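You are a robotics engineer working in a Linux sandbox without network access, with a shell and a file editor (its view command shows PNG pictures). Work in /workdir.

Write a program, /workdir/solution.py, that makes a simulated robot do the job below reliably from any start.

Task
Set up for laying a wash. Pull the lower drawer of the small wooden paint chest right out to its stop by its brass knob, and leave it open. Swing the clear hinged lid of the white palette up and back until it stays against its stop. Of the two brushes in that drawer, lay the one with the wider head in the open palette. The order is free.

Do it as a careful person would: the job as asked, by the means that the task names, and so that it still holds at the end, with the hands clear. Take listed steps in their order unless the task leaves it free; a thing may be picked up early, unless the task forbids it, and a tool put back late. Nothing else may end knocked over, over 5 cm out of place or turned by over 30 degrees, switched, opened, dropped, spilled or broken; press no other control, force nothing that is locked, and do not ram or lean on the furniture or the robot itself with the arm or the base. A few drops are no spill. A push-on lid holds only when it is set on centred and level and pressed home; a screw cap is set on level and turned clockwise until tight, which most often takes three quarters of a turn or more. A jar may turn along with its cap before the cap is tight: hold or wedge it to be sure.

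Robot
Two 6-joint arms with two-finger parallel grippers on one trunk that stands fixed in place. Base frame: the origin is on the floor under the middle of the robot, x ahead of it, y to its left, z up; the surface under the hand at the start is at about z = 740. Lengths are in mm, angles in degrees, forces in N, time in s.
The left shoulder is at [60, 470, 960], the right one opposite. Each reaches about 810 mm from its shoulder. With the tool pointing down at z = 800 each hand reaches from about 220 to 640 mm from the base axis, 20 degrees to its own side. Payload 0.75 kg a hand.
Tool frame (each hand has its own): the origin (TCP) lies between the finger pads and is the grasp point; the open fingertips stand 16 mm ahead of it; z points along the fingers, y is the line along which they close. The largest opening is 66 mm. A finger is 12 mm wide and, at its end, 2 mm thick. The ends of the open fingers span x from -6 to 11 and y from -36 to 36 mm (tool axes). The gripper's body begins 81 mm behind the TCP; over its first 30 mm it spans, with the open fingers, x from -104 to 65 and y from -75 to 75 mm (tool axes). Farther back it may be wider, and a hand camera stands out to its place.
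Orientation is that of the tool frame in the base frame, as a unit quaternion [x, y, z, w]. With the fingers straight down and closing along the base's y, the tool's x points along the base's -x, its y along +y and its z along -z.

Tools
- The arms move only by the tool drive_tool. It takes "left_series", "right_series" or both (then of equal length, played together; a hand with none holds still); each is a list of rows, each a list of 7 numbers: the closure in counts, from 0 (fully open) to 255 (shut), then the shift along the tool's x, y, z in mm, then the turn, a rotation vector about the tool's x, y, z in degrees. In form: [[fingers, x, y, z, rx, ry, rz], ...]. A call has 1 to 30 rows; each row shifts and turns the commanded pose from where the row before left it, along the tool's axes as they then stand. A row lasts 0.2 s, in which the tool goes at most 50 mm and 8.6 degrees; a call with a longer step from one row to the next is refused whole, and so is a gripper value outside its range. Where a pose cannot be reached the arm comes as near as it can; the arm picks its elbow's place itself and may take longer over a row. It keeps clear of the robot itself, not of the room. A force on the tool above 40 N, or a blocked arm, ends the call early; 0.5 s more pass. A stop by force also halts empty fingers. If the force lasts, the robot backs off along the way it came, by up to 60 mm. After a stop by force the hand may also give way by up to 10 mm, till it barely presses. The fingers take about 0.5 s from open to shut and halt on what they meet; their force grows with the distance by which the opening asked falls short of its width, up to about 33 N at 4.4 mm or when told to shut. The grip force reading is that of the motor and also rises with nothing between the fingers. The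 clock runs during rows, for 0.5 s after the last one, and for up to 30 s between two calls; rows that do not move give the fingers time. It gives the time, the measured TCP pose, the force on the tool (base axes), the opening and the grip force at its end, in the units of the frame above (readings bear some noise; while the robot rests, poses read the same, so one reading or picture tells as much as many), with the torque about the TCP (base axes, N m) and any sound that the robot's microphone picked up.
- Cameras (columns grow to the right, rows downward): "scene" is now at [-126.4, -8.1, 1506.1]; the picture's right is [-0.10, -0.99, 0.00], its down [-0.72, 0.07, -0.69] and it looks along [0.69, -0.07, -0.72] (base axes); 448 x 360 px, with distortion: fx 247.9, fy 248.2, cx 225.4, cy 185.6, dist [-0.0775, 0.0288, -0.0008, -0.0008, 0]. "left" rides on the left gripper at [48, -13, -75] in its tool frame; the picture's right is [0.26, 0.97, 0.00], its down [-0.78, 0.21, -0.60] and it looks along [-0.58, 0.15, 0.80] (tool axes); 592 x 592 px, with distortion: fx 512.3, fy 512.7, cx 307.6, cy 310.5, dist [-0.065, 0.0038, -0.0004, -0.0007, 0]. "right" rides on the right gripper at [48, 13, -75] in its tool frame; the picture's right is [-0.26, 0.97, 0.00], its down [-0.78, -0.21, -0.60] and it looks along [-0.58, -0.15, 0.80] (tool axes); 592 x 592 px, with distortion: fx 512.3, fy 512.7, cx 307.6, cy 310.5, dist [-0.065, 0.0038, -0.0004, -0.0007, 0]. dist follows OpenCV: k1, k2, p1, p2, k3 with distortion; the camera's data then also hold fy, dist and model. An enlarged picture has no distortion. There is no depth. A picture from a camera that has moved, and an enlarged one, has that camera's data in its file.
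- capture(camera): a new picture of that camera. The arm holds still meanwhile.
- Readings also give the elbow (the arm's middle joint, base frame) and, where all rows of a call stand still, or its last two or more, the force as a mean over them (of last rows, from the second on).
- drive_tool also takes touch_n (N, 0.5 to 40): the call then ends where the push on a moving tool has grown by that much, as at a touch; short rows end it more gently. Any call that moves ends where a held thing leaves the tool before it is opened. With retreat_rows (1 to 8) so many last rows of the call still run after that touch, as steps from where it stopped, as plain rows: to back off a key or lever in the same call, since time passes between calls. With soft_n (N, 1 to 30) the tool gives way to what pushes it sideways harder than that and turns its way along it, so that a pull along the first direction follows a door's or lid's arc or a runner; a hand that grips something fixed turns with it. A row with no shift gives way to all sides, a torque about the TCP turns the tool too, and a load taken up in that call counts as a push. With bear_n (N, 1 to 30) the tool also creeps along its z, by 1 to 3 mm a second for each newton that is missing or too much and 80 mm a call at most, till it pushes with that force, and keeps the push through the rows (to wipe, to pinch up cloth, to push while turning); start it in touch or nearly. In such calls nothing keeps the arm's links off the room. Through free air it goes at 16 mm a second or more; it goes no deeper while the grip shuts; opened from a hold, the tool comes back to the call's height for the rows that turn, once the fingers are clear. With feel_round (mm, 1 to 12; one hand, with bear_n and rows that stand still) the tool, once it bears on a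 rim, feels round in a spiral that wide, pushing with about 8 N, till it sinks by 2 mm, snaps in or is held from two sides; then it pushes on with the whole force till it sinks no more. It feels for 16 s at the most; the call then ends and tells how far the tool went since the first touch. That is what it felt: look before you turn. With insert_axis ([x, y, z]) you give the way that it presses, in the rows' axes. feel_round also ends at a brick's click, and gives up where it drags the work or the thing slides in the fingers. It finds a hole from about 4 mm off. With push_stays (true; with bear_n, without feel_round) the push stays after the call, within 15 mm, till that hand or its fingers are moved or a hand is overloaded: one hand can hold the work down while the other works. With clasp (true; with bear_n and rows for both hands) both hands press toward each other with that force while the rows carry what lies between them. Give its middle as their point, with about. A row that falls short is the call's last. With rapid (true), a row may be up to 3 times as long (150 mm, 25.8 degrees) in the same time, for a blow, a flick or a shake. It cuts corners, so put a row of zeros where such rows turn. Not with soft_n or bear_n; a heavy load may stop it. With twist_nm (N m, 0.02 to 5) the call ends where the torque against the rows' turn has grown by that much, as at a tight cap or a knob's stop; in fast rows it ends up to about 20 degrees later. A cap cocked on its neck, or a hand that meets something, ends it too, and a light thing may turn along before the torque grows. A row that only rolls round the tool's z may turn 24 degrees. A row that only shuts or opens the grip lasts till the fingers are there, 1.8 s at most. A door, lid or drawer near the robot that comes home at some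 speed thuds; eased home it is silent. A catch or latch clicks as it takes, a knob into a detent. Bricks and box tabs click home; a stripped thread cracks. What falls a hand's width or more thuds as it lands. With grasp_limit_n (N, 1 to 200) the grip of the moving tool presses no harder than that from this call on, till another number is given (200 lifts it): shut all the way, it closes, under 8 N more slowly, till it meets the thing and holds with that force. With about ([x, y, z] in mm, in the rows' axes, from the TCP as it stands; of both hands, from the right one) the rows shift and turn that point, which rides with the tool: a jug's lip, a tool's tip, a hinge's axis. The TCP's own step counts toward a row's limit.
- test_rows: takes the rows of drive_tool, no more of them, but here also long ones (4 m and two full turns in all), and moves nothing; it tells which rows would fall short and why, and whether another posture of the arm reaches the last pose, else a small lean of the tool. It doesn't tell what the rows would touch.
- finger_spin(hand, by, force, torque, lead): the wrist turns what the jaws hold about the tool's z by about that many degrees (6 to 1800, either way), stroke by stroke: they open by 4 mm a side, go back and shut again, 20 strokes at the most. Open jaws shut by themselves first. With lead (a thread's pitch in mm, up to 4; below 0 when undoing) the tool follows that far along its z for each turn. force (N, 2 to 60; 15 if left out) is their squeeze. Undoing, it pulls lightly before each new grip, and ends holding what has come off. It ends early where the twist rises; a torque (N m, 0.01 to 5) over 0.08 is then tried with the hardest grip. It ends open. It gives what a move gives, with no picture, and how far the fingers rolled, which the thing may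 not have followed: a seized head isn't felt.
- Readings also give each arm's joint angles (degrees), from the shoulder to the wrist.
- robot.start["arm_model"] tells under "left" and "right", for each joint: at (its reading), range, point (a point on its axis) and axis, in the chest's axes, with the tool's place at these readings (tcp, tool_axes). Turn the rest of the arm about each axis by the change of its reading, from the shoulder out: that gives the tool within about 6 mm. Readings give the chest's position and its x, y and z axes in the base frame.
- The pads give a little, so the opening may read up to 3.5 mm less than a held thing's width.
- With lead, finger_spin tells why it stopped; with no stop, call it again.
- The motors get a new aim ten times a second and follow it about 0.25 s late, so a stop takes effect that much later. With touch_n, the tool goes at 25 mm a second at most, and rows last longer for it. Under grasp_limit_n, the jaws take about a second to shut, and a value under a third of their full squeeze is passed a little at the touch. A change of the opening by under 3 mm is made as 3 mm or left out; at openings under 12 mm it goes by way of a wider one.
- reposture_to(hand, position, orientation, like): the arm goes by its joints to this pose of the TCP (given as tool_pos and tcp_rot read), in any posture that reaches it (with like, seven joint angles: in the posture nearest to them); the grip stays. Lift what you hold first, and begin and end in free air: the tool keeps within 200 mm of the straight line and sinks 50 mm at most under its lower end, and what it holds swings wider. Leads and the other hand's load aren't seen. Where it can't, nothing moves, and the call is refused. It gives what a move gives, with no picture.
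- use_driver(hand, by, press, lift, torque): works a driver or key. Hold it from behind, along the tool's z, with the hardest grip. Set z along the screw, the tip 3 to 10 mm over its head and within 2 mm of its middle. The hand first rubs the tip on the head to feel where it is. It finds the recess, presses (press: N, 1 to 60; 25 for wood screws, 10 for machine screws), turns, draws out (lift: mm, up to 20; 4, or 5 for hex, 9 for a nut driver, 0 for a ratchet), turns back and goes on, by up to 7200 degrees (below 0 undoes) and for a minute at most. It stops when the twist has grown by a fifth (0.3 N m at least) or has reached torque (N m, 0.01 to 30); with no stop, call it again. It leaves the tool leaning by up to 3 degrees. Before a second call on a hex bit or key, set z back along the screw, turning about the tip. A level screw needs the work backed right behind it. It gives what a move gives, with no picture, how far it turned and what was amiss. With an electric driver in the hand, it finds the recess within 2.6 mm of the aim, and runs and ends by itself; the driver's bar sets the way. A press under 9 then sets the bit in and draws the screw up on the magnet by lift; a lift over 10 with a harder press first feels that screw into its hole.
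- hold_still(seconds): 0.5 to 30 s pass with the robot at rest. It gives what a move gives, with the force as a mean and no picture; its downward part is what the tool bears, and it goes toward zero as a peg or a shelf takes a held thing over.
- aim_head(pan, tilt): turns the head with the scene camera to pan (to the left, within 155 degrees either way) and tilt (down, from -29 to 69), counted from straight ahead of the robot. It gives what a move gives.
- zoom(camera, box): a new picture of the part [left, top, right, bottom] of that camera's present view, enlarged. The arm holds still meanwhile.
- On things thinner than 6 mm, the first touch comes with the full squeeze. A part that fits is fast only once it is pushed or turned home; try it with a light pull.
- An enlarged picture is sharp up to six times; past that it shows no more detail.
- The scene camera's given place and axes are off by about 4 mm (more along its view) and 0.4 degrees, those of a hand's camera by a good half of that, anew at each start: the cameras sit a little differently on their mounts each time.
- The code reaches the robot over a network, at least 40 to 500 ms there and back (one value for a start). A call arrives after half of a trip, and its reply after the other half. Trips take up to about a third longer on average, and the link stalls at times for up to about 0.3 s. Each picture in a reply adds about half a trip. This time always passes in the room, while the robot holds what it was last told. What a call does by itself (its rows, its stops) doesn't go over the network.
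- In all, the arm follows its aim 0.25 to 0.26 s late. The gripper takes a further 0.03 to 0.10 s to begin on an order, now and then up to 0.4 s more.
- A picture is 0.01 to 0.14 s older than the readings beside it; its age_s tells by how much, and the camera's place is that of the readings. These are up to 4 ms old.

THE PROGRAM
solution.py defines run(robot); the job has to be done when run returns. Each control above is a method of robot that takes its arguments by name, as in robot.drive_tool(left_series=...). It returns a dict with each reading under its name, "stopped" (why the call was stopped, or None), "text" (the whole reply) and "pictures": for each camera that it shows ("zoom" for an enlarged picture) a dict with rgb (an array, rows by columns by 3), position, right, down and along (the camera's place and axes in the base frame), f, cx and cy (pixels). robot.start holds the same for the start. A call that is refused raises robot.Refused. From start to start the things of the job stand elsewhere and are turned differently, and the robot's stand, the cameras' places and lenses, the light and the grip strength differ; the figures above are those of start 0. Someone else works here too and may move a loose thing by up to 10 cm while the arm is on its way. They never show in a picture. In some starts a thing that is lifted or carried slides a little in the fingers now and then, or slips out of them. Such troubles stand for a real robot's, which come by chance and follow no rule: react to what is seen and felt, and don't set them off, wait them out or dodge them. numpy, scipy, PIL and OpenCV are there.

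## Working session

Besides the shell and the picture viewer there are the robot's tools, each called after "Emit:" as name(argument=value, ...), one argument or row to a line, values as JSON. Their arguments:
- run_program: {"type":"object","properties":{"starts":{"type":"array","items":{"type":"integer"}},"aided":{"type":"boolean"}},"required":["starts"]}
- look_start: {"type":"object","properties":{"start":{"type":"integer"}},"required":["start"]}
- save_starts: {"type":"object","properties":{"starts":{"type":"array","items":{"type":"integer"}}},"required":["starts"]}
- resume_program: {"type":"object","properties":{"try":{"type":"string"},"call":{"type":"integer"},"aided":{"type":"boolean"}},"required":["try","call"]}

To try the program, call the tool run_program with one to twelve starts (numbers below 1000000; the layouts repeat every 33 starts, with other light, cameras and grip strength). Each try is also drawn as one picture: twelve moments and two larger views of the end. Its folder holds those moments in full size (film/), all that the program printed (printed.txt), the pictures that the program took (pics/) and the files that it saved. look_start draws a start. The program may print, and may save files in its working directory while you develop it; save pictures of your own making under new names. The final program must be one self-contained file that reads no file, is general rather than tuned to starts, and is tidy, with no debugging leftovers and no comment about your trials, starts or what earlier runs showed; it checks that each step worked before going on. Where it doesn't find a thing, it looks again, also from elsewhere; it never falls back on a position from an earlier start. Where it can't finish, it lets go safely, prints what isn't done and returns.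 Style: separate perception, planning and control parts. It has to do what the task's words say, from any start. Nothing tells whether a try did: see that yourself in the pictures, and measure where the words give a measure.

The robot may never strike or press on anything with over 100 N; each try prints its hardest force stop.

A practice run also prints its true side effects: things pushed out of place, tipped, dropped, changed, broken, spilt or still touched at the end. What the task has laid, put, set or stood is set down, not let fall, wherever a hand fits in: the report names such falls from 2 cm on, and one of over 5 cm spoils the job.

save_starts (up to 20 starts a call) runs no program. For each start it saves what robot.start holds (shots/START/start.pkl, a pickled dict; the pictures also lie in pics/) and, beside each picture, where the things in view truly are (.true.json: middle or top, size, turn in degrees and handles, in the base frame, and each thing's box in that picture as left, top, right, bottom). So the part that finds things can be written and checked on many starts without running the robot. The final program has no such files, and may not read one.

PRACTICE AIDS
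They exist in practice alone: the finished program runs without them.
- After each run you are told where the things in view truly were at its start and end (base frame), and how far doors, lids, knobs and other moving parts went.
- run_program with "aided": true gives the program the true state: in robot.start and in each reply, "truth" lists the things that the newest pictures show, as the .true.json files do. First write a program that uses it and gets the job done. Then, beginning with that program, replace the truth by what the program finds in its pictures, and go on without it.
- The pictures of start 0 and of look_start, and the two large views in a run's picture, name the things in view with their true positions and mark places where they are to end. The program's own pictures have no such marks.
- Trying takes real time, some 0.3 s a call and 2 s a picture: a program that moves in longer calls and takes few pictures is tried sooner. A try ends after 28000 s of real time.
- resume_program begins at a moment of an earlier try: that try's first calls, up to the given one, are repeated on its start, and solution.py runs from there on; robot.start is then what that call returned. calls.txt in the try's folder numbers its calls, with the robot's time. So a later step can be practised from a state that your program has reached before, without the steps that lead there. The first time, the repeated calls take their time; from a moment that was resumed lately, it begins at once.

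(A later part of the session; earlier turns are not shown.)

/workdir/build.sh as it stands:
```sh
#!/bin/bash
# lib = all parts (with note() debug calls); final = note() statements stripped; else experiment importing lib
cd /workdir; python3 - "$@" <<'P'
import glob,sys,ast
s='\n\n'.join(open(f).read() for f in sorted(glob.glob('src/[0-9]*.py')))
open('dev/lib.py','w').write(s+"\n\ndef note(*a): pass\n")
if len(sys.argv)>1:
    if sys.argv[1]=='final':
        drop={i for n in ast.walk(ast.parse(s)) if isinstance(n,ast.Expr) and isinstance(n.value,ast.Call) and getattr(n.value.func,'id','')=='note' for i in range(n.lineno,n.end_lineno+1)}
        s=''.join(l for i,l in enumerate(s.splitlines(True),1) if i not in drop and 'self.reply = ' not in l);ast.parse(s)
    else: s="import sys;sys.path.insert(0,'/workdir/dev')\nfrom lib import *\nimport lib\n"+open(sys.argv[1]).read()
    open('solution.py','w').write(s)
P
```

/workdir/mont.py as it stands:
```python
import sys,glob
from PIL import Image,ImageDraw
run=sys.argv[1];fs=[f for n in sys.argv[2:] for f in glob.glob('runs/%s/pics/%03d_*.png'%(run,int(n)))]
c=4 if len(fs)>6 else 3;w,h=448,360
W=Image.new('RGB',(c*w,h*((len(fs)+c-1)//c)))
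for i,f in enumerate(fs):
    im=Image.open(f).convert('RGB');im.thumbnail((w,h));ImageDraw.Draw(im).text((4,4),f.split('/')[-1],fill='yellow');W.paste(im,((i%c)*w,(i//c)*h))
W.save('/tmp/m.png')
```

```bash
cd /workdir; sed -n 1,222p src/4_job.py; cat src/3_control.py
```

```text
# ======================================================================================
# The job
# ======================================================================================

HEAD_POSES = ((5, 52), (35, 55), (-25, 52), (5, 40))
SHOVE_FORCE = 5.0
FLOOR_FORCE = 5.0
NEARLY_OUT = DRAWER_TRAVEL - 15
TROUBLES_IN_A_ROW = 8


class Job:
    """Looks at the scene, does the next step that is missing, and looks again."""

    def __init__(self, robot):
        self.motion = Motion(robot)
        self.arms = self.motion.arms
        self.eyes = Eyes(robot)
        self.pry_force = PRY_FORCE
        self.palette = self.home = self.chest = self.board = self.paints = self.veiled = self.brush = None
        self.holder = self.grip = self.stop_seen = None
        self.lid_angle = self.travel = self.press_down = self.shoves = self.returns = 0
        self.unlatched = self.pulled = False
        self.narrow = []

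    # ---- getting about ----

    @property
    def models(self):
        return {name: arm.model for name, arm in self.arms.items()}

    def other(self, arm):
        return next(other for other in self.arms.values() if other is not arm)

    def furniture(self):
        return furniture(self.chest, self.travel)

    def things(self):
        return TRUNK if self.home is None else [*self.furniture(), *palette_boxes(self.palette, self.lid_angle)]

    def obstacles(self, arm):
        return [*ROOM, *self.things(), *arm_boxes(self.other(arm).model, self.other(arm).joints)]

    def go(self, arm, joints):
        load = place(np.linalg.inv(self.grip), BRUSH_OUTLINE) if arm is self.holder else NO_LOAD
        for waypoint in plan_transit(arm.model, arm.joints, joints, arm.width, self.obstacles(arm), load):
            self.motion.travel({arm.name: waypoint}, 28)

    def begin(self, move, opening=None):
        if move.score == -np.inf:
            raise Trouble("the next move is out of reach")
        if opening is not None:
            self.motion.jaws(move.name, opening)
        self.go(self.arms[move.name], move.joints[0])

    def park(self):
        for arm in sorted(self.arms.values(), key=lambda arm: arm is self.holder):
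            rest = parked(arm.model)
            if arm is self.holder:
                rest = plan_waiting(arm.model, self.grip, self.palette, self.chest, self.things())
            if abs(arm.joints - rest).max() > 8:
                self.go(arm, rest)

    def withdraw(self):
        """After a trouble, takes the fingers back from whatever they are at."""
        if self.holder and not holds_brush(self.holder.width):
            self.holder = None
        for arm in self.arms.values():
            if arm is not self.holder and arm.opening == 0:
                self.motion.jaws(arm.name, arm.width + 14)
            for _ in range(3):
                with contextlib.suppress(Trouble):
                    escape = plan_escape(arm.model, arm.joints, arm.width, self.obstacles(arm))
                    self.motion.arrive({arm.name: escape}, 8, within=20)
                    break

    # ---- looking ----

    def palette_view(self, palette):
        return self.eyes.close_up(palette, (-135, -185, RIM_Z), (135, 185, RIM_Z))

    def paint_colours(self):
        return vividness(self.palette_view(self.palette), self.palette)

    def board_view(self):
        return self.eyes.close_up(self.chest, (-70, -130, BOARD_Z), (320, 270, BOARD_Z))

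    def look_from_hand(self, spot):
        arm = self.other(self.holder) if self.holder else self.arms["left" if spot[1] > 0 else "right"]
        for joints in plan_looks(arm.model, spot, 330, self.obstacles(arm), 2):
            self.motion.jaws(arm.name, FULL_OPENING)
            self.go(arm, joints)
            yield self.eyes.from_hand(arm)

    def find_palette(self):
        """Looks where the palette was, then at every light rectangle off the chest. Once known, its paints tell it."""
        def guesses():
            if self.palette is not None:
                yield self.palette
            for frame in light_rectangles(self.eyes.overview(), TRAY_HALF + 3, RIM_Z - 6):
                if gaps(place(frame, [RIM_Z * Z]), chest_boxes(self.chest)).min() > 0:
                    yield frame

        for guess in guesses():
            if self.paints is None:
                palette, share = fit_tray(self.palette_view(guess), guess)
            else:
                guess = track_paint(self.paints, self.palette_view(guess), guess)
                palette, share = (None, 0) if guess is None else fit_rim(self.palette_view(guess), guess, (6, 3))
            note("share", share, guess, palette)
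            if share > 0.5:
                return palette
        raise Trouble("the palette is not to be seen")

    def find_chest(self):
        for board in light_rectangles(self.eyes.overview(), BOARD_HALF, BOARD_Z):
            guess = board @ shift(-BOARD_MIDDLE * X)
            chest = fit_chest(self.eyes.close_up(guess, (0, -200, TABLE_Z), (20, 200, BOARD_Z)), guess)
            if chest is not None:
                return chest
        raise Trouble("the paint chest is not to be seen")

    def follow_chest(self):
        before, self.board = self.board, self.board_view()
        self.chest = track_chest(before, self.board, self.chest)

    def follow_lid(self):
        """A lid that is off the paints, but was not taken all the way to its stop, stands about upright."""
        if self.veiled is not None:
            self.lid_angle = max(self.lid_angle, LID_UPRIGHT) if is_unveiled(self.paint_colours(), self.veiled) else 0

    def follow_drawer(self):
        """A drawer whose knob does not show through the open lid is taken to stand as it was last seen or felt."""
        travel = measure_travel(self.eyes.close_up(self.chest, (-200, -90, KNOB_Z), (40, 90, KNOB_Z)), self.chest)
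        if travel is not None:
            self.travel = travel
            if self.pulled:
                self.stop_seen = self.stop_seen or travel
                self.pulled = travel > max(NEARLY_OUT, self.stop_seen - 4)
                note("stop", self.travel, self.stop_seen)

    def wide_brush(self, brushes, floor):
        """The wide one of the brushes on one floor, or None. A ferrule cannot be measured on every ground; but once
        the wide brush has been picked up, it is the one in the palette, or the other one where the narrow one lies."""
        if floor == DRAWER_FLOOR and len(brushes) > 1 and not self.narrow:
            self.narrow = brushes[1:]
        others = [brush for brush in brushes if is_new(brush.frame, self.narrow)]
        if self.grip is None or (floor != TRAY_FLOOR and len(others) == len(brushes)):
            others = [brush for brush in others if floor != TRAY_FLOOR and is_wide(brush)]
        return others[0].frame if others else None

    def find_brush(self):
        """Looks in the drawer and in the palette, from the head and then from a hand, and last over the table."""
        def from_head(spot):
            return [self.eyes.close_up(shift(spot), (-170, -190, 0), (170, 190, 0))]

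        likely = [place(self.chest, [-50, 0, DRAWER_FLOOR]), place(self.palette, TRAY_FLOOR * Z)]
        table = place(self.chest @ TABLE_EDGE, points(*grid((120, 320), (200, 0, 400, -200, 600, 800)), TABLE_Z))
        for spots, look in ((likely, from_head), (likely, self.look_from_hand), (table, from_head)):
            for spot in spots:
                for view in look(spot):
                    brushes = [brush for brush in find_brushes(view, shift(spot + HANDLE_RADIUS * Z), 200)
                               if floor_at(brush.frame[:3, 3], self.palette, self.chest) == spot[2]]
                    note("brush", spot[2], *[[b.frame, b.width] for b in brushes])
                    wide = self.wide_brush(brushes, spot[2])
                    if wide is not None:
                        return wide
        raise Trouble("the wide brush is not to be seen")

    def first_look(self):
        for pan, tilt in HEAD_POSES:
            self.eyes.turn(pan, tilt)
            with contextlib.suppress(Trouble):
                self.chest = self.find_chest()
                self.palette = self.find_palette()
                self.home, self.paints = self.palette, paint_features(self.palette_view(self.palette), self.palette)
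                return
        raise Trouble("the palette and the paint chest are not both to be seen")

    def survey(self):
        """Sees where everything is and how far the job has got."""
        self.park()
        if self.home is None:
            self.first_look()
        self.palette = self.find_palette()
        self.follow_lid()
        if self.travel < 5:
            with contextlib.suppress(Trouble):
                self.chest = self.find_chest()
            self.board = self.board_view()
        else:
            self.follow_chest()
        self.follow_drawer()
        note("survey", self.palette, self.chest, self.lid_angle, self.travel)
        self.brush = None
        if self.travel > NEARLY_OUT and self.lid_angle == LID_STOP and not self.holder:
            self.brush = self.find_brush()
            self.park()

    def calibrate(self):
        """Learns where the fingers of one arm truly are, from pictures of the palette."""
        arm = next(arm for arm in self.arms.values() if arm.model is arm.nominal)
        looks = []
        for joints in plan_looks(arm.nominal, place(self.palette, RIM_Z * Z), 330, self.obstacles(arm), 6):
            self.go(arm, joints)
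            looks.append((arm.joints, self.eyes.picture(arm.name)))
        self.park()
        self.confirm_palette()
        model, share = fit_arm(arm.name, looks, self.paints, self.palette)
        note("cal", share)
        if share < 0.55:
            raise Trouble(f"the {arm.name} hand's pictures of the palette do not agree")
        arm.model = model

    # ---- the palette ----

    def confirm_palette(self, within=5.0):
        """Makes sure that the tray lies level where it did; gives the little that it has shifted."""
        view = self.palette_view(self.palette)
        guess = track_paint(self.paints, view, self.palette)
        palette, share = fit_rim(view, self.palette) if guess is None else fit_rim(view, guess, (6, 3))
        note("confirm", share, mismatch(palette, self.palette), guess is not None and mismatch(guess, self.palette))
# ======================================================================================
# Control: from joint paths to rows, and the taking of pictures
# ======================================================================================

STIFFNESS = np.array([150.0, 265, 265, 100, 130, 17]) * 1000 * np.radians(1) ** 2
BLOCKED = 18.0
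STRETCHED = 58.0


class Slip(Trouble):
    """A move ended because something came out from between the fingers."""


class Overload(Trouble):
    """A move ended because the force on a hand passed the robot's limit."""


class Arm:
    """One soft arm. To be at its aim, it is commanded beyond it by what its weight,
    the friction in its joints and the force that it is to exert take away."""

    def __init__(self, name, reading):
        self.name = name
        self.nominal = self.model = ArmModel(name)
        self.take(reading)
        self.opening = self.width
        self.aim, self.sense, self.push = self.joints, np.zeros(6), np.zeros(3)

    def take(self, reading):
        coarse = np.delete(reading[f"{self.name}_joint angles"], 2)
        tool = pose(Rotation.from_quat(reading[f"{self.name}_tcp_rot"]).as_matrix(), reading[f"{self.name}_tool_pos"])
        fine = self.nominal.solve(tool, 1 if coarse[4] > 0 else -1)
        self.joints = fine if abs(fine - coarse).max() < 0.5 else coarse
        self.width = reading[f"{self.name}_gripper_width"]

    @property
    def tool(self):
        return self.model.tool(self.joints)

    def folds(self, goal):
        """Whether the arm is stretched, and is to bend on its way to a goal."""
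        return self.joints[2] < min(STRETCHED, goal[2] - 3)

    def command(self):
        lean, elbow = np.radians(self.aim[1:3])
        upper, fore = 0.2 * np.cos(lean) + np.sin(lean), np.sin(lean + elbow)
        sag = np.array([0, upper + 0.75 * fore, 0.45 * fore, 0, 0, 0])
        friction = np.array([0.12, 0.1 + abs(0.45 * upper + 0.72 * fore), 0.1 + 0.5 * abs(fore), 0.1, 0.2, 0.1])
        give = self.nominal.levers(self.aim) @ self.push / STIFFNESS
        return self.nominal.tool(self.aim - sag + self.sense * friction + give)

    def step(self, aim, push, relax=False):
        """Moves the aim on, and gives the commanded poses before and after."""
        before = self.command()
        self.sense = np.zeros(6) if relax else np.clip(self.sense + (aim - self.aim) / 0.06, -1, 1)
        self.aim, self.push = aim, push
        return before, self.command()

    def rows(self, before, after, count):
        poses = blend(before, after, count + 1)
        closure = float(np.clip(255 * (1 - self.opening / FULL_OPENING), 0, 255))
        return [[closure, *(a[:3, :3].T @ (b - a)[:3, 3]).tolist(), *turn_between(a, b).tolist()]
                for a, b in zip(poses, poses[1:])]


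class Motion:
    """Drives both arms."""

    def __init__(self, robot):
        self.robot = robot
        self.arms = {name: Arm(name, robot.start) for name in SIDES}

    def _send(self, steps):
        series = {name: [] for name in steps[0]}
        for step in steps:
            count = int(max(max(norm((b - a)[:3, 3]) / 45, norm(turn_between(a, b)) / 8) for a, b in step.values())) + 1
            for name, (a, b) in step.items():
                series[name] += self.arms[name].rows(a, b, count)
        for first in range(0, max(map(len, series.values())), 30):
            reply = self.robot.drive_tool(**{f"{name}_series": rows[first:first + 30] for name, rows in series.items()})
            self.reply = reply
            for arm in self.arms.values():
                arm.take(reply)
            if reply["stopped"]:
                for arm in map(self.arms.get, series):
                    arm.aim, arm.sense, arm.push = arm.joints, np.array([0, 1.0, 1, 0, 0, 0]), np.zeros(3)
                why = reply["stopped"]
                raise (Slip if "left the tool" in why else Overload if "force" in why else Trouble)(why)

    def follow(self, paths, pace, push=None):
        """Runs one or both arms through equally many joint waypoints, at about pace mm a row, easing in and out.
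        With push (a force for each arm) they are in touch with something and build that force up on the way."""
        arms = [self.arms[name] for name in paths]
        knots = [np.vstack([arm.aim, paths[arm.name]]) for arm in arms]
        forces = [(arm.push, push[arm.name] if push else np.zeros(3)) for arm in arms]
        lengths = np.max([norm(np.diff(k, axis=0) * [9, 10, 8, 4, 5, 4]) for k in knots], 0) + 0.01
        marks = np.r_[0, np.cumsum(lengths)] / lengths.sum()
        count = int((lengths.sum() + max(norm(b - a) for a, b in forces)) / pace) + 3
        calls = count // 22 + 1
        ramp = np.linspace(0, 1, count // calls + 2)[1:]
        for call in range(calls):
            steps = [{arm.name: arm.step(np.array([np.interp(t, marks, column) for column in k.T]), a + (b - a) * t)
                      for arm, k, (a, b) in zip(arms, knots, forces)}
                     for t in (call + ramp * ramp * (3 - 2 * ramp)) / calls]
            if call == calls - 1:
                steps += [{arm.name: arm.step(arm.aim, arm.push, relax) for arm in arms}
                          for relax in (False, False, False, not push)]
            self._send(steps)
        if not push:
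            for arm in arms:
                arm.aim = arm.joints

    def fold(self, arm, goal):
        """Draws a stretched arm in by short moves, as a stop undoes most of the move that it ends."""
        for _ in range(25):
            if arm.folds(goal):
                with contextlib.suppress(Overload):
                    self.follow({arm.name: arm.joints + (goal - arm.joints) * 3 / (goal - arm.joints)[2]}, 8)
                note("fold", arm.joints, self.reply["stopped"] is not None)

    def travel(self, paths, pace):
        """Follows paths through free air. While a stretched arm folds, friction alone can read as an overload."""
        try:
            self.follow(paths, pace)
        except Overload:
            goals = ends_of(paths)
            if not any(self.arms[name].folds(goal) for name, goal in goals.items()):
                raise
            for name, goal in goals.items():
                self.fold(self.arms[name], goal)
            self.follow(goals, pace)

    def arrive(self, paths, pace=12, within=1.2):
        """Follows paths through free air and corrects the end until the fingertips are there."""
        goals = ends_of(paths)
        for _ in range(4):
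            with contextlib.suppress(Slip):
                self.travel(paths, pace)
            misses = {name: norm(self.miss(name, goal)) for name, goal in goals.items()}
            note("miss", *misses.values(), within)
            if max(misses.values()) > within + BLOCKED:
                raise Trouble("a hand is held up on its way")
            paths = {name: goals[name] for name in goals if misses[name] > within}
            if not paths:
                break

    def rest(self, name):
        """Ends an arm's push and leaves it to the friction in its joints."""
        arm = self.arms[name]
        self._send([{name: arm.step(arm.aim, np.zeros(3), relax=True)}])

    def miss(self, name, goal):
        arm = self.arms[name]
        return place(arm.tool, TIP * Z) - place(arm.model.tool(goal), TIP * Z)

    def jaws(self, name, opening):
        arm = self.arms[name]
        if abs(arm.opening - opening) > 1:
            arm.opening = opening
            self._send([{name: arm.step(arm.aim, arm.push)}] * 3)
        return arm.width


class Eyes:
    """Takes the pictures."""

    def __init__(self, robot):
        self.robot = robot
        self.wide = View(robot.start["pictures"]["scene"])

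    def turn(self, pan, tilt):
        self.robot.aim_head(pan=float(pan), tilt=float(tilt))

    def overview(self):
        self.wide = self.picture("scene")
        return self.wide

    def close_up(self, frame, low, high):
        corners = place(frame, grid(*zip(low, high)).T)
        return View(self.robot.zoom(camera="scene", box=self.wide.box_around(corners))["pictures"]["zoom"])

    def picture(self, camera):
        return View(self.robot.capture(camera=camera)["pictures"][camera])

    def from_hand(self, arm):
        """A hand camera's picture, with the camera where it truly is."""
        view = self.picture(arm.name)
        view.pose = arm.tool @ arm.model.mount @ np.linalg.inv(arm.nominal.tool(arm.joints)) @ view.pose
        return view
```

```bash
cd /workdir; python3 mont.py 127_start329 332 351 361 378 383 403 420 421 428 432 438 442
```

```text
(no output)
```

View /tmp/m.png

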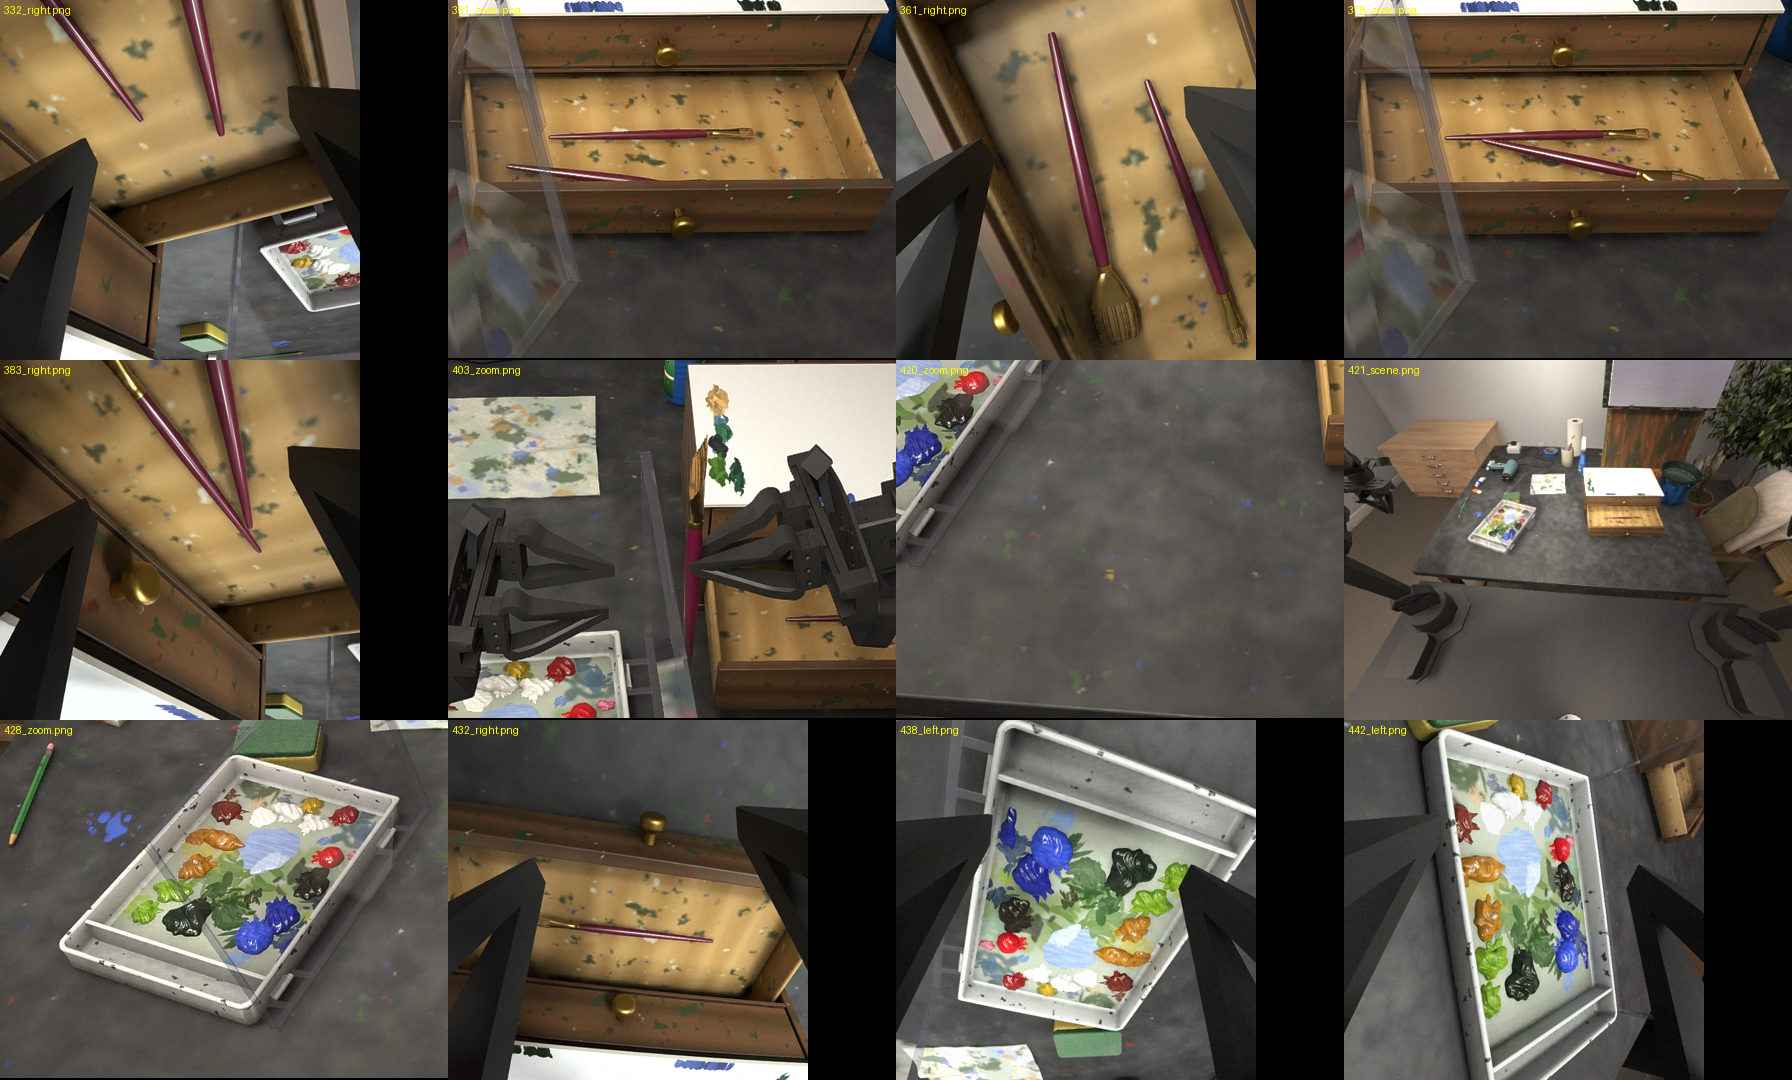

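```bash
cd /workdir; cat dev/e_nop.py; cat dev/dbg.py; sed -n 590,680p src/2_planning.py
```

```text
from dbg import *
def run(robot): print(state(robot))
from lib import *
np.set_printoptions(suppress=True,precision=1,linewidth=200)
def truth(robot,cam='scene'): return {t['name']:t for t in robot.capture(camera=cam)['truth']}
def pal(robot,cam='scene'):
    t=truth(robot,cam);p=t.get('palette',{});return '%s y%s t%s lid %s'%([int(v) for v in p.get('centre',[])],p.get('yaw'),p.get('tilt'),t.get('palette lid',{}).get('now'))
def setup(robot):
    j=Job(robot);j.park();j.eyes.turn(5,52);j.palette=j.find_palette();j.chest=j.find_chest()
    print('cal',[round(j.calibrate(n),2) for n in SIDES]);j.palette=j.find_palette()
    return j
import pickle
def save(j,name='state'): pickle.dump((j.models,j.palette,j.chest,j.lid_angle,j.travel,getattr(j,'home',None)),open(name+'.pkl','wb'))
def restore(robot,f):
    if 'scene' not in robot.start.get('pictures',{}): robot.start['pictures']=robot.capture(camera='scene')['pictures']
    if 'left_tool_pos' not in robot.start: robot.start.update({k:v for k,v in robot.hold_still(seconds=.5).items() if k!='pictures'})
    j=Job(robot);ms,j.palette,j.chest,j.lid_angle,j.travel,j.home=pickle.load(open('/workdir/'+f,'rb'))
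    for n in ms: j.arms[n].model=ms[n]
    return j
import lib
def fmt(a):
    if isinstance(a,Move): return '%s%.0f'%(a.name[0],a.score)
    if isinstance(a,np.ndarray) and a.shape==(4,4): return '<%.0f %.0f y%.1f>'%(*a[:2,3],yaw_of(a))
    if isinstance(a,(list,tuple,np.ndarray)) and np.ndim(a if isinstance(a,np.ndarray) else [0])>0: return '['+' '.join(map(fmt,a))+']'
    if isinstance(a,(float,np.floating,np.ndarray)): return '%.2f'%a if abs(a)<1 else '%.1f'%a
    return str(a)
def state(robot):
    r=robot.capture(camera='scene');t={x['name']:x for x in r.get('truth',[])};p=t.get('palette',{})
    return 'T[%s y%s t%s lid %s dr %s]'%(' '.join('%.0f'%v for v in p.get('centre',[])),p.get('yaw'),p.get('tilt'),t.get('palette lid',{}).get('now'),t.get('lower paint drawer',{}).get('now'))
def notes(robot,deep=(),out=None):
    def note(tag,*a):
        if tag=='miss' and max(a[:-1])<a[-1]+8: return
        print(tag,*map(fmt,a),state(robot) if tag in deep else '',flush=True,file=out)
    lib.note=note;return note
import traceback
def full(robot,pkl=None,deep=('survey','down'),trace=False,body=None,first=0,holder=None):
    out=open('notes.txt','w');jobs=[];cnt=[first]
    if pkl:
        if 'scene' not in robot.start.get('pictures',{}): robot.start['pictures']=robot.capture(camera='scene')['pictures']
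        if 'left_tool_pos' not in robot.start: robot.start.update({k:v for k,v in robot.hold_still(seconds=.5).items() if k!='pictures'})
    init=Job.__init__
    def i2(self,r):
        init(self,r);jobs.append(self)
        if pkl:
            d,ms=pickle.load(open('/workdir/runs/'+pkl,'rb'));vars(self).update(d)
            for n in ms:
                if ms[n].offsets.any(): self.arms[n].model=ms[n]
            if holder: self.holder=self.arms[holder];self.holder.opening=0
    Job.__init__=i2
    class R:
        def __getattr__(s,k):
            v=getattr(robot,k)
            if k in('start','Refused'): return v
            cnt[0]+=1;return v
    n0=notes(R(),(*deep,'f') if 'truth' in robot.start else (),out)
    def note(tag,*a):
        if tag=='TROUBLE': a=(str(a[0])[:70],'<'+' '.join(f.name for f in traceback.extract_tb(a[0].__traceback__)[1:])+'>')
        n0(tag,*a,*(['#%d'%cnt[0]] if tag in('survey','TROUBLE') else []))
        if tag=='survey':
            j=jobs[0];pickle.dump(({k:v for k,v in vars(j).items() if k not in('motion','arms','eyes','holder')},j.models),open('job%d.pkl'%cnt[0],'wb'))
    lib.note=note
    if trace:
        f0=Motion.follow
        def f1(m,paths,pace,push=None):
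            try: f0(m,paths,pace,push)
            finally: note('f',*[x for n,p in paths.items() for x in (n[0],np.round(m.miss(n,np.atleast_2d(p)[-1])).astype(int).tolist(),'q',np.round(m.arms[n].joints).astype(int).tolist(),'F',np.round(m.reply[n+'_contact_force']).astype(int).tolist())],[f.name+str(f.lineno) for f in traceback.extract_stack() if f.filename.endswith('lib.py') and f.name not in('run','arrive')][-2:])
        Motion.follow=f1
    if body: body(Job(R()),note)
    else: lib.run(R())
    """Places for the brush on the tray's floor, and what each costs for being near a wall or off the middle."""
    x, turn, end = grid((0, -25, 25, -50, 50), np.arange(-45, 46, 15), (90, -90))
    places = palette @ pose(spin(Z, turn + end), points(x, (DIVIDER_Y - TRAY_HALF[1]) / 2, TRAY_FLOOR + HANDLE_RADIUS))
    places = places @ shift((HANDLE_HALF - BRUSH_END) / 2 * X)
    room = gaps(carried(places, BRUSH_OUTLINE), boxes).min(-1)
    return places[room > 16], (abs(x) * 0.1 + np.maximum(28 - room, 0) * 0.4)[room > 16]


def table_places(chest, side, boxes):
    """Places for the brush on the bare table, and what each costs; those far out to one side are out of the way."""
    x, y, turn = grid((150, 200, 250), np.arange(-200, 801, 100), np.arange(0, 360, 45))
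    places = chest @ TABLE_EDGE @ pose(spin(Z, turn), points(x, y, TABLE_Z + HANDLE_RADIUS))
    free = gaps(carried(places, BRUSH_OUTLINE), boxes).min(-1) > 30
    return places, np.where(free, 0.1 * abs(y - 250 - 450 * side), np.inf)


def rate_laying(model, grips, palette, boxes):
    return np.max([rate_grips(model, spot, grips, boxes) - cost for spot, cost in zip(*tray_places(palette, boxes))], 0)


def plan_pick(models, brush, palette, boxes):
    """The grip, as near the brush's balance as may be, and the way down to it.
    A grip that also serves to lay the brush in the tray is preferred."""
    for aside in (0, 15, -15, 30, -30, -50):
        grips = brush_grips(BALANCE + aside)
        options = []
        for model in models.values():
            score = rate_grips(model, brush, grips, boxes)
            able = score > -np.inf
            if able.any():
                score[able] += 0.15 * np.clip(rate_laying(model, grips[able], palette, boxes), 0, 20)
                options.append((score.max(), grips[score.argmax()], model))
        if options:
            _, grip, model = max(options, key=lambda option: option[0])
            return grip, best_path(model, descents(brush @ grip), BRUSH_OPENING, boxes, ROOM)
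    raise Trouble("no hand can get at the brush")


def plan_lay(model, grip, palette, boxes):
    places, cost = tray_places(palette, boxes)
    return best_path(model, descents(places @ grip), BRUSH_OPENING, boxes, ROOM, cost)


def plan_put_aside(model, grip, chest, boxes):
    places, cost = table_places(chest, SIDES[model.name], boxes)
    return best_path(model, descents(places @ grip), BRUSH_OPENING, boxes, ROOM, cost)


def plan_waiting(model, grip, palette, chest, boxes):
    """Where a hand with the brush is out of the picture's way, yet low over the table in case the brush slips."""
    move = plan_put_aside(model, grip, chest, [*boxes, *outline(palette)])
    return move.joints[0] if move.score > -np.inf else parked(model)


def fingers_apart(a, b):
    """How far the fingers at tool pose b stay beside or ahead of those at a, when both pinch the handle."""
    spots = carried(np.linalg.inv(a) @ b, np.vstack(finger_points(2 * HANDLE_RADIUS)))
    back = TIP - spots[..., 2]
    return np.maximum(abs(spots[..., 0]) - 6 - 0.4 * back, -back).min(-1)


def plan_meeting(giver, grip, taker, palette, chest, eye, boxes):
    """The hands face each other over the table, where the eye sees the handle's slant, and the taker pinches it beside
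    the giver's fingers. Gives the taker's grip and both moves; the paths run: off, on."""
    held = station_of(grip)
    grips = np.concatenate([brush_grips(min(held + aside, HANDLE_HALF - 6)) for aside in (-32, 32, -48)])
    opposed = pose(spin(X, 180)) @ grips @ shift(6 * Z)
    room = np.minimum(fingers_apart(grip, opposed), fingers_apart(opposed, grip))
    safety = 3 * np.minimum(room, 8) - 0.3 * abs(station_of(grips) - 20)
    best = (rate_laying(taker, grips, palette, boxes) + safety).argmax()
    x, z, heading, roll = grid((330, 420, 470, 520), (900, 980, 1060, 1140), (0, -25, 25), np.arange(0, 360, 30))
    brushes = pose(tool_rot(90 * SIDES[giver.name] + heading, 0, roll), points(x, 0, z))
    boxes = [*boxes, *ROOM]
    facing = abs(((brushes @ grip)[:, :3, 1] * unit(eye - brushes[:, :3, 3])).sum(-1))
    risk = (z - 900) * 0.02 + np.interp(table_depth(brushes, chest), (0, 130), (8, 0))
    cost = np.where(gaps(carried(brushes, BRUSH_OUTLINE), boxes).min(-1) > 40,
                    risk + np.interp(facing, (0.4, 0.75), (10, 0)), np.inf)
    rated = [rate_paths(model, through(brushes @ hold @ shift(-70 * Z), brushes @ hold), KNOB_OPENING, boxes, cost=cost)
             for model, hold in ((giver, grip), (taker, opposed[best]))]
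    i = sum(score.reshape(2, -1).max(0) for _, score in rated).argmax()
    note("meeting", held, place(grips[best], TIP * Z)[0], room[best], facing[i], x[i], z[i], heading[i], roll[i])
    return grips[best], [max((Move(model.name, joints[k], score[k]) for k in (i, i + len(brushes))), key=score_of)
                         for model, (joints, score) in zip((giver, taker), rated)]
```

```bash
cd /workdir; sed -n 1,108p src/2_planning.py; sed -n 156,240p src/2_planning.py
```

```text
# ======================================================================================
# Planning: from poses to joint paths
# ======================================================================================

# ---- what is in the way ----

Box = namedtuple("Box", "frame low high")
Move = namedtuple("Move", "name joints score")
FAR = 3000.0
NO_LOAD = np.zeros((0, 3))
ROOM = [Box(pose(), (-FAR, -FAR, 0), (FAR, FAR, TABLE_Z))]
TABLE_EDGE = flat_pose(0, 0, -4.6) @ shift(-416 * X)
DECK = Box(pose(), (-FAR, -620, 795), (177, 620, 835))
TRUNK = [DECK, Box(pose(), (-FAR, -130, 0), (-30, 130, 1700)),
         *(Box(shift([60, 470 * side, 0]), (-150, -90, 800), (90, 90, 930)) for side in SIDES.values())]


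def lid_frame(palette, angle):
    return palette @ turned_about(HINGE, spin(Y, -np.asarray(angle, float)))


def lid_angle_at(palette, tool):
    """The angle of a lid that passes between the fingers."""
    x, _, z = place(np.linalg.inv(palette), tool[:3, 3]) - HINGE
    return np.degrees(np.arctan2(z, x) - np.arcsin((np.mean(LID_Z) - HINGE[2]) / np.hypot(x, z)))


def palette_boxes(palette, angle):
    """The tray's walls with its narrow side well, and the lid with its tab."""
    (x, y), lid = TRAY_HALF, lid_frame(palette, angle)
    return [Box(palette, (x - 4, -y, 0), (x, y, TRAY_TOP)), Box(palette, (-x, -y, 0), (4 - x, y, TRAY_TOP)),
            Box(palette, (-x, DIVIDER_Y - 2, 0), (x, y, TRAY_TOP)), Box(palette, (-x, -y, 0), (x, 4 - y, TRAY_TOP)),
            Box(lid, (*-LID_HALF, LID_Z[0]), (*LID_HALF, LID_Z[1])), Box(lid, (x, -30, 778), (TAB_X, 30, 782))]


def outline(palette):
    """The shut lid with its tab, which covers all of the palette."""
    return palette_boxes(palette, 0)[-2:]


def chest_boxes(chest):
    """The chest with its upper knob, and the things that lie and stand behind and beside it."""
    return [Box(chest, (CHEST_FRONT, -197, 0), (270, 197, BOARD_Z)),
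            Box(chest, (3, -197, BOARD_Z - 8), (270, 197, BOARD_Z + 2)),
            Box(chest, (-10, -11, UPPER_KNOB_Z - 11), (CHEST_FRONT, 11, UPPER_KNOB_Z + 11)),
            Box(chest, (60, -FAR, 0), (FAR, -197, 1000)),
            Box(chest, (85, 197, 0), (FAR, FAR, 800)),
            Box(chest, (200, -FAR, 0), (FAR, FAR, FAR))]


def drawer_boxes(chest, travel):
    frame = chest @ shift(points(-np.asarray(travel, float), 0, 0))
    return [Box(frame, (CHEST_FRONT, -186, 0), (CHEST_FRONT + 12, 186, 813)),
            Box(frame, (CHEST_FRONT, 170, 0), (200, 186, 810)),
            Box(frame, (CHEST_FRONT, -186, 0), (200, -170, 810)),
            Box(frame, (-10, -11, KNOB_Z - 11), (CHEST_FRONT, 11, KNOB_Z + 11))]


def furniture(chest, travel):
    return [*TRUNK, *chest_boxes(chest), *drawer_boxes(chest, travel)]


def arm_boxes(model, joints):
    tool, elbow, wrist = model.links(joints)
    boxes = [Box(tool, (-28, -58, -70), (28, 58, TIP)), Box(tool, (-25, -77, -112), (66, 77, -70)),
             Box(tool, (-108, -45, -240), (45, 45, -77))]
    for a, b in ((model.shoulder, elbow), (elbow, wrist)):
        rot = tool_rot(azimuth(b - a), -np.degrees(np.arcsin(unit(b - a)[2])))
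        boxes.append(Box(pose(rot, a), (-55, -45, -30), (55, 45, norm(b - a) + 30)))
    return boxes


def finger_points(opening, backs=(0, 6, 14, 24, 36, 50, 70, 90)):
    """Points on the four long edges of both fingers (2 x n x 3, tool frame); the first four are the tip's."""
    back, edge, outer = grid(backs, (-1, 1), (0, 1))
    finger = points(edge * np.minimum(6 + 0.4 * back, 28),
                    opening / 2 + outer * np.minimum(2 + 0.46 * back, 26), TIP - back)
    return np.array([finger * [1, -1, 1], finger])


BODY = np.array([*((x, y, -95, 17) for x in (-6, 22) for y in (-60, -30, 0, 30, 60)),
                 (52, -13, -84, 14), (52, 13, -84, 14), (-80, 0, -105, 28), (-80, 0, -135, 28), (-45, 0, -125, 28),
                 (0, 0, -130, 38), (0, 0, -165, 40), (0, 0, -200, 42)], float)


def gaps(spots, boxes):
    """The distance of each spot from the nearest box; below zero inside one."""
    least = np.full(spots.shape[:-1], FAR)
    for frame, low, high in boxes:
        local = (spots - frame[..., None, :3, 3]) @ frame[..., :3, :3]
        out = np.maximum(np.subtract(low, local), np.subtract(local, high))
        least = np.minimum(least, norm(np.maximum(out, 0)) + np.minimum(out.max(-1), 0))
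    return least


def carried(tool, local):
    return local @ np.swapaxes(tool[..., :3, :3], -1, -2) + tool[..., None, :3, 3]


def clearance(model, joints, opening, boxes, work=(), load=NO_LOAD):
    """How far an arm and its load stay from the boxes; from the work, only the fingers need not."""
    tool, elbow, wrist = model.links(joints)
    along = np.linspace(0, 0.85, 6)[:, None]
    body = np.concatenate([carried(tool, BODY[:, :3]), elbow[..., None, :] + along * (wrist - elbow)[..., None, :]], -2)
    radii = np.r_[BODY[:, 3], [40.0] * len(along)]
    fingers = carried(tool, np.vstack([*finger_points(opening), load]))
    return np.minimum((gaps(body, [*boxes, *work]) - radii).min(-1), gaps(fingers, boxes).min(-1))

def total(moves):
    return sum(map(score_of, moves))


def shortfall(moves):
    return sum(min(move.score - 18, 0) for move in moves)


# ---- through free air ----

def plan_transit(model, start, goal, opening, boxes, load=NO_LOAD):
    """Joint waypoints to a goal that keep clear of the boxes. Detours grow from both ends until two of them meet."""
    weight = np.array([1, 1, 0.8, 0.3, 0.4, 0.2])
    ends = np.array([start, goal])
    tight = clearance(model, ends, opening, boxes, load=load) - 2

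    def free(a, b):
        joints = np.linspace(a, b, int(norm((b - a) * weight) / 1.5) + 2)
        need = np.minimum((tight + 0.8 * norm((joints[:, None] - ends) * weight)).min(1), 30)
        return all((clearance(model, joints[::n], opening, boxes, load=load) >= need[::n]).all() for n in (6, 1))

    def shortened(route):
        while len(route) > 1:
            route = route[next(i for i in range(len(route) - 1, 0, -1) if i == 1 or free(route[0], route[i])):]
            yield route[0]

    if free(start, goal):
        return [goal]
    chance = np.random.default_rng(0)
    outward, inward = [[start]], [[goal]]
    for reach, tree in itertools.product(np.tile(np.linspace(0.15, 1.0, 150), 8), (outward, inward)):
        stem = tree[chance.integers(len(tree))][:chance.integers(1, 4)]
        step = reach * (chance.normal(size=6) * [12, 10, 15, 25, 25, 15] + [0, -25, 8, 0, 0, 0])
        twig = np.clip(stem[-1] + step, JOINT_LOW + 15, JOINT_HIGH - 15)
        if free(stem[-1], twig):
            tree.append([*stem, twig])
            if free(outward[-1][-1], inward[-1][-1]):
                return list(shortened(outward[-1] + inward[-1][::-1]))
    raise Trouble(f"the {model.name} arm finds no free way")


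def plan_escape(model, joints, opening, boxes):
    """A short way back and up for a hand that is close to something."""
    if clearance(model, joints, opening, boxes) < 20:
        for back, up in ((60, 40), (30, 60), (0, 70), (60, 0), (25, 25)):
            backed = model.tool(joints) @ shift(points(0, 0, [-back / 2, -back, -back]))
            path = model.solve(shift(points(0, 0, [0, 0, up])) @ backed, np.sign(joints[4]))
            room = clearance(model, np.vstack([joints, path]), opening, boxes)
            if abs(path - joints).max() < 45 and room.min() > min(room[0], 8) - 4:
                return path
    return joints


def parked(model):
    return model.solve(pose(tool_rot(0, 90), [300, 640 * SIDES[model.name], 1080]), 1)


def plan_looks(model, target, distance, boxes, count):
    """Joints from which the hand camera sees a target: the easiest, then those most unlike the ones before."""
    heading, dip, roll = grid(np.arange(-60, 61, 20), np.arange(30, 131, 20), np.arange(-180, 180, 45))
    rot = tool_rot(azimuth(target - model.shoulder) + heading, dip, roll)
    rot = rot[(rot @ model.gaze)[:, 2] < -0.6]
    tools = pose(rot, target - rot @ (model.lens + distance * model.gaze))[:, None]
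    joints, score = rate_paths(model, tools, FULL_OPENING, boxes)
    good = np.argsort(-score)[:(score > score.max() - 6).sum()]
    joints = joints[good, 0]
    joints = joints[clearance(model, joints, FULL_OPENING, boxes) > 45]
    chosen = list(joints[:1])
    while 0 < len(chosen) < min(count, len(joints)):
        chosen.append(joints[norm((joints[:, None] - chosen) * [2, 2, 2, 1, 1, 0.7]).min(1).argmax()])
    return chosen


def through(*stretches):
    """Candidate tool paths (k x n x 4 x 4) from single poses and from stretches of poses."""
    return np.concatenate([s if s.ndim == 4 else s[:, None] for s in stretches], 1)


# ---- holds on the palette ----

def hands_along(models, palette, side):
    """The arms for a front corner of the palette and for the rear corner across from it."""
    diagonal = palette[:3, :3] @ points(TRAY_HALF[0], side * TRAY_HALF[1], 0)
    return sorted(models.values(), key=lambda model: -model.shoulder @ diagonal)
```

```bash
cd /workdir; cat > dev/e_look.py <<'E'
from dbg import *
def run(robot):
    r=robot.capture(camera='scene')
    print({k:v for k,v in r.items() if k.endswith(('pos','width','angles','force','rot'))})
    for t in r.get('truth',[]): print({k:v for k,v in t.items() if k!='box'})
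    robot.zoom(camera='scene',box=[100,70,330,255]);robot.capture(camera='left');robot.capture(camera='right')
E
./build.sh dev/e_look.py
```

```text
(no output)
```

Emit:
resume_program(
  try="127_start329",
  call=362,
  aided=true,
)

```text
start 329: the program ran to its end; ended at 1116 s after 4 calls; force stops 0; side effects: wash brush is still touched; picture: runs/128_start329/film.png
truly, at the start (base frame, mm): lower paint drawer middle [784.0, -191.0, 769.0], slid to 0.0 (shut 0.0, open 155.0); palette lid middle [444.0, 141.0, 784.0], turned to -0.0 degrees (shut 0.0, open 109.0); palette middle [444.0, 138.0, 756.0], turned 83.0 degrees
truly, at the end (base frame, mm): lower paint drawer middle [628.0, -208.0, 769.0], slid to 153.3 (shut 0.0, open 155.0); palette lid middle [459.0, -6.0, 865.0], turned to 95.5 degrees (shut 0.0, open 109.0); wide wash brush middle [423.0, -4.0, 1015.0], turned 92.0 degrees; palette middle [434.0, 147.0, 756.0], turned 99.0 degrees; foliage brush middle [659.0, -204.0, 761.0], turned -85.0 degrees; test board middle [801.0, -189.0, 890.0], turned -175.0 degrees; upper paint drawer middle [781.0, -193.0, 835.0], slid to 0.0 (shut 0.0, open 155.0)
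truly, parts that move: lower paint drawer slides from 0 (shut) to 155 (open) mm: 0 at the start, 0 to 155 on the way, 153.3 at the end; palette lid turns from 0 (shut) to 109 (open) degrees: -0 at the start, -0 to 109 on the way, 95.5 at the end; upper paint drawer slides from 0 (shut) to 155 (open) mm: 0 at the start, 0 to 0 on the way, 0 at the end; bucket handle turns from -36 (shut) to 100 (open) degrees: -36 at the start, -36 to -36 on the way, -36 at the end
{}
{'name': 'lower paint drawer', 'centre': [628.0, -208.0, 769.0], 'handles': [[521.0, -218.0, 781.0]], 'moves': 'slides', 'axis': [-1.0, -0.09, 0.0], 'now': 153.3, 'shut_open': [0.0, 155.0]}
{'name': 'palette lid', 'centre': [459.0, -6.0, 865.0], 'handles': [[461.0, -13.0, 983.0]], 'moves': 'turns', 'axis': [0.99, 0.16, 0.0], 'pivot': [452.0, 36.0, 753.0], 'now': 95.5, 'shut_open': [0.0, 109.0]}
{'name': 'wide wash brush', 'centre': [423.0, -4.0, 1015.0], 'size': [209.0, 30.0, 11.0], 'yaw': 92.0, 'tilt': 59, 'foot_top_z': [923.0, 1106.0]}
{'name': 'palette', 'centre': [434.0, 147.0, 756.0], 'size': [214.0, 312.0, 33.0], 'yaw': 99.0, 'tilt': 0, 'foot_top_z': [740.0, 773.0]}
{'name': 'foliage brush', 'centre': [659.0, -204.0, 761.0], 'size': [200.0, 12.0, 9.0], 'yaw': -85.0, 'tilt': 1, 'foot_top_z': [755.0, 767.0]}
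{'name': 'test board', 'centre': [801.0, -189.0, 890.0], 'size': [245.0, 385.0, 4.0], 'yaw': -175.0, 'tilt': 0, 'foot_top_z': [888.0, 892.0]}
{'name': 'upper paint drawer', 'centre': [781.0, -193.0, 835.0], 'handles': [[674.0, -203.0, 847.0]], 'moves': 'slides', 'axis': [-1.0, -0.09, 0.0], 'now': 0.0, 'shut_open': [0.0, 155.0]}
```

Emit:
resume_program(
  try="127_start329",
  call=363,
  aided=true,
)

```text
start 329: the program ran to its end; ended at 1120 s after 4 calls; force stops 0; side effects: wash brush is still touched; picture: runs/129_start329/film.png
truly, at the start (base frame, mm): lower paint drawer middle [784.0, -191.0, 769.0], slid to 0.0 (shut 0.0, open 155.0); palette lid middle [444.0, 141.0, 784.0], turned to -0.0 degrees (shut 0.0, open 109.0); palette middle [444.0, 138.0, 756.0], turned 83.0 degrees
truly, at the end (base frame, mm): lower paint drawer middle [628.0, -208.0, 769.0], slid to 153.3 (shut 0.0, open 155.0); palette lid middle [450.0, 1.0, 866.0], turned to 94.4 degrees (shut 0.0, open 109.0); wide wash brush middle [374.0, 3.0, 1006.0], turned 101.0 degrees; palette middle [429.0, 153.0, 756.0], turned 98.0 degrees; foliage brush middle [659.0, -204.0, 761.0], turned -85.0 degrees
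truly, parts that move: lower paint drawer slides from 0 (shut) to 155 (open) mm: 0 at the start, 0 to 153.3 on the way, 153.3 at the end; palette lid turns from 0 (shut) to 109 (open) degrees: -0 at the start, -0 to 95.5 on the way, 94.4 at the end; upper paint drawer slides from 0 (shut) to 155 (open) mm: 0 at the start, 0 to 0 on the way, 0 at the end
{}
{'name': 'lower paint drawer', 'centre': [628.0, -208.0, 769.0], 'handles': [[521.0, -218.0, 781.0]], 'moves': 'slides', 'axis': [-1.0, -0.09, 0.0], 'now': 153.3, 'shut_open': [0.0, 155.0]}
{'name': 'palette lid', 'centre': [450.0, 1.0, 866.0], 'handles': [[451.0, -4.0, 984.0]], 'moves': 'turns', 'axis': [0.99, 0.14, 0.0], 'pivot': [444.0, 41.0, 753.0], 'now': 94.4, 'shut_open': [0.0, 109.0]}
{'name': 'wide wash brush', 'centre': [374.0, 3.0, 1006.0], 'size': [209.0, 30.0, 11.0], 'yaw': 101.0, 'tilt': 83, 'foot_top_z': [924.0, 1087.0]}
{'name': 'palette', 'centre': [429.0, 153.0, 756.0], 'size': [214.0, 312.0, 33.0], 'yaw': 98.0, 'tilt': 0, 'foot_top_z': [740.0, 773.0]}
{'name': 'foliage brush', 'centre': [659.0, -204.0, 761.0], 'size': [200.0, 12.0, 9.0], 'yaw': -85.0, 'tilt': 1, 'foot_top_z': [755.0, 767.0]}
```

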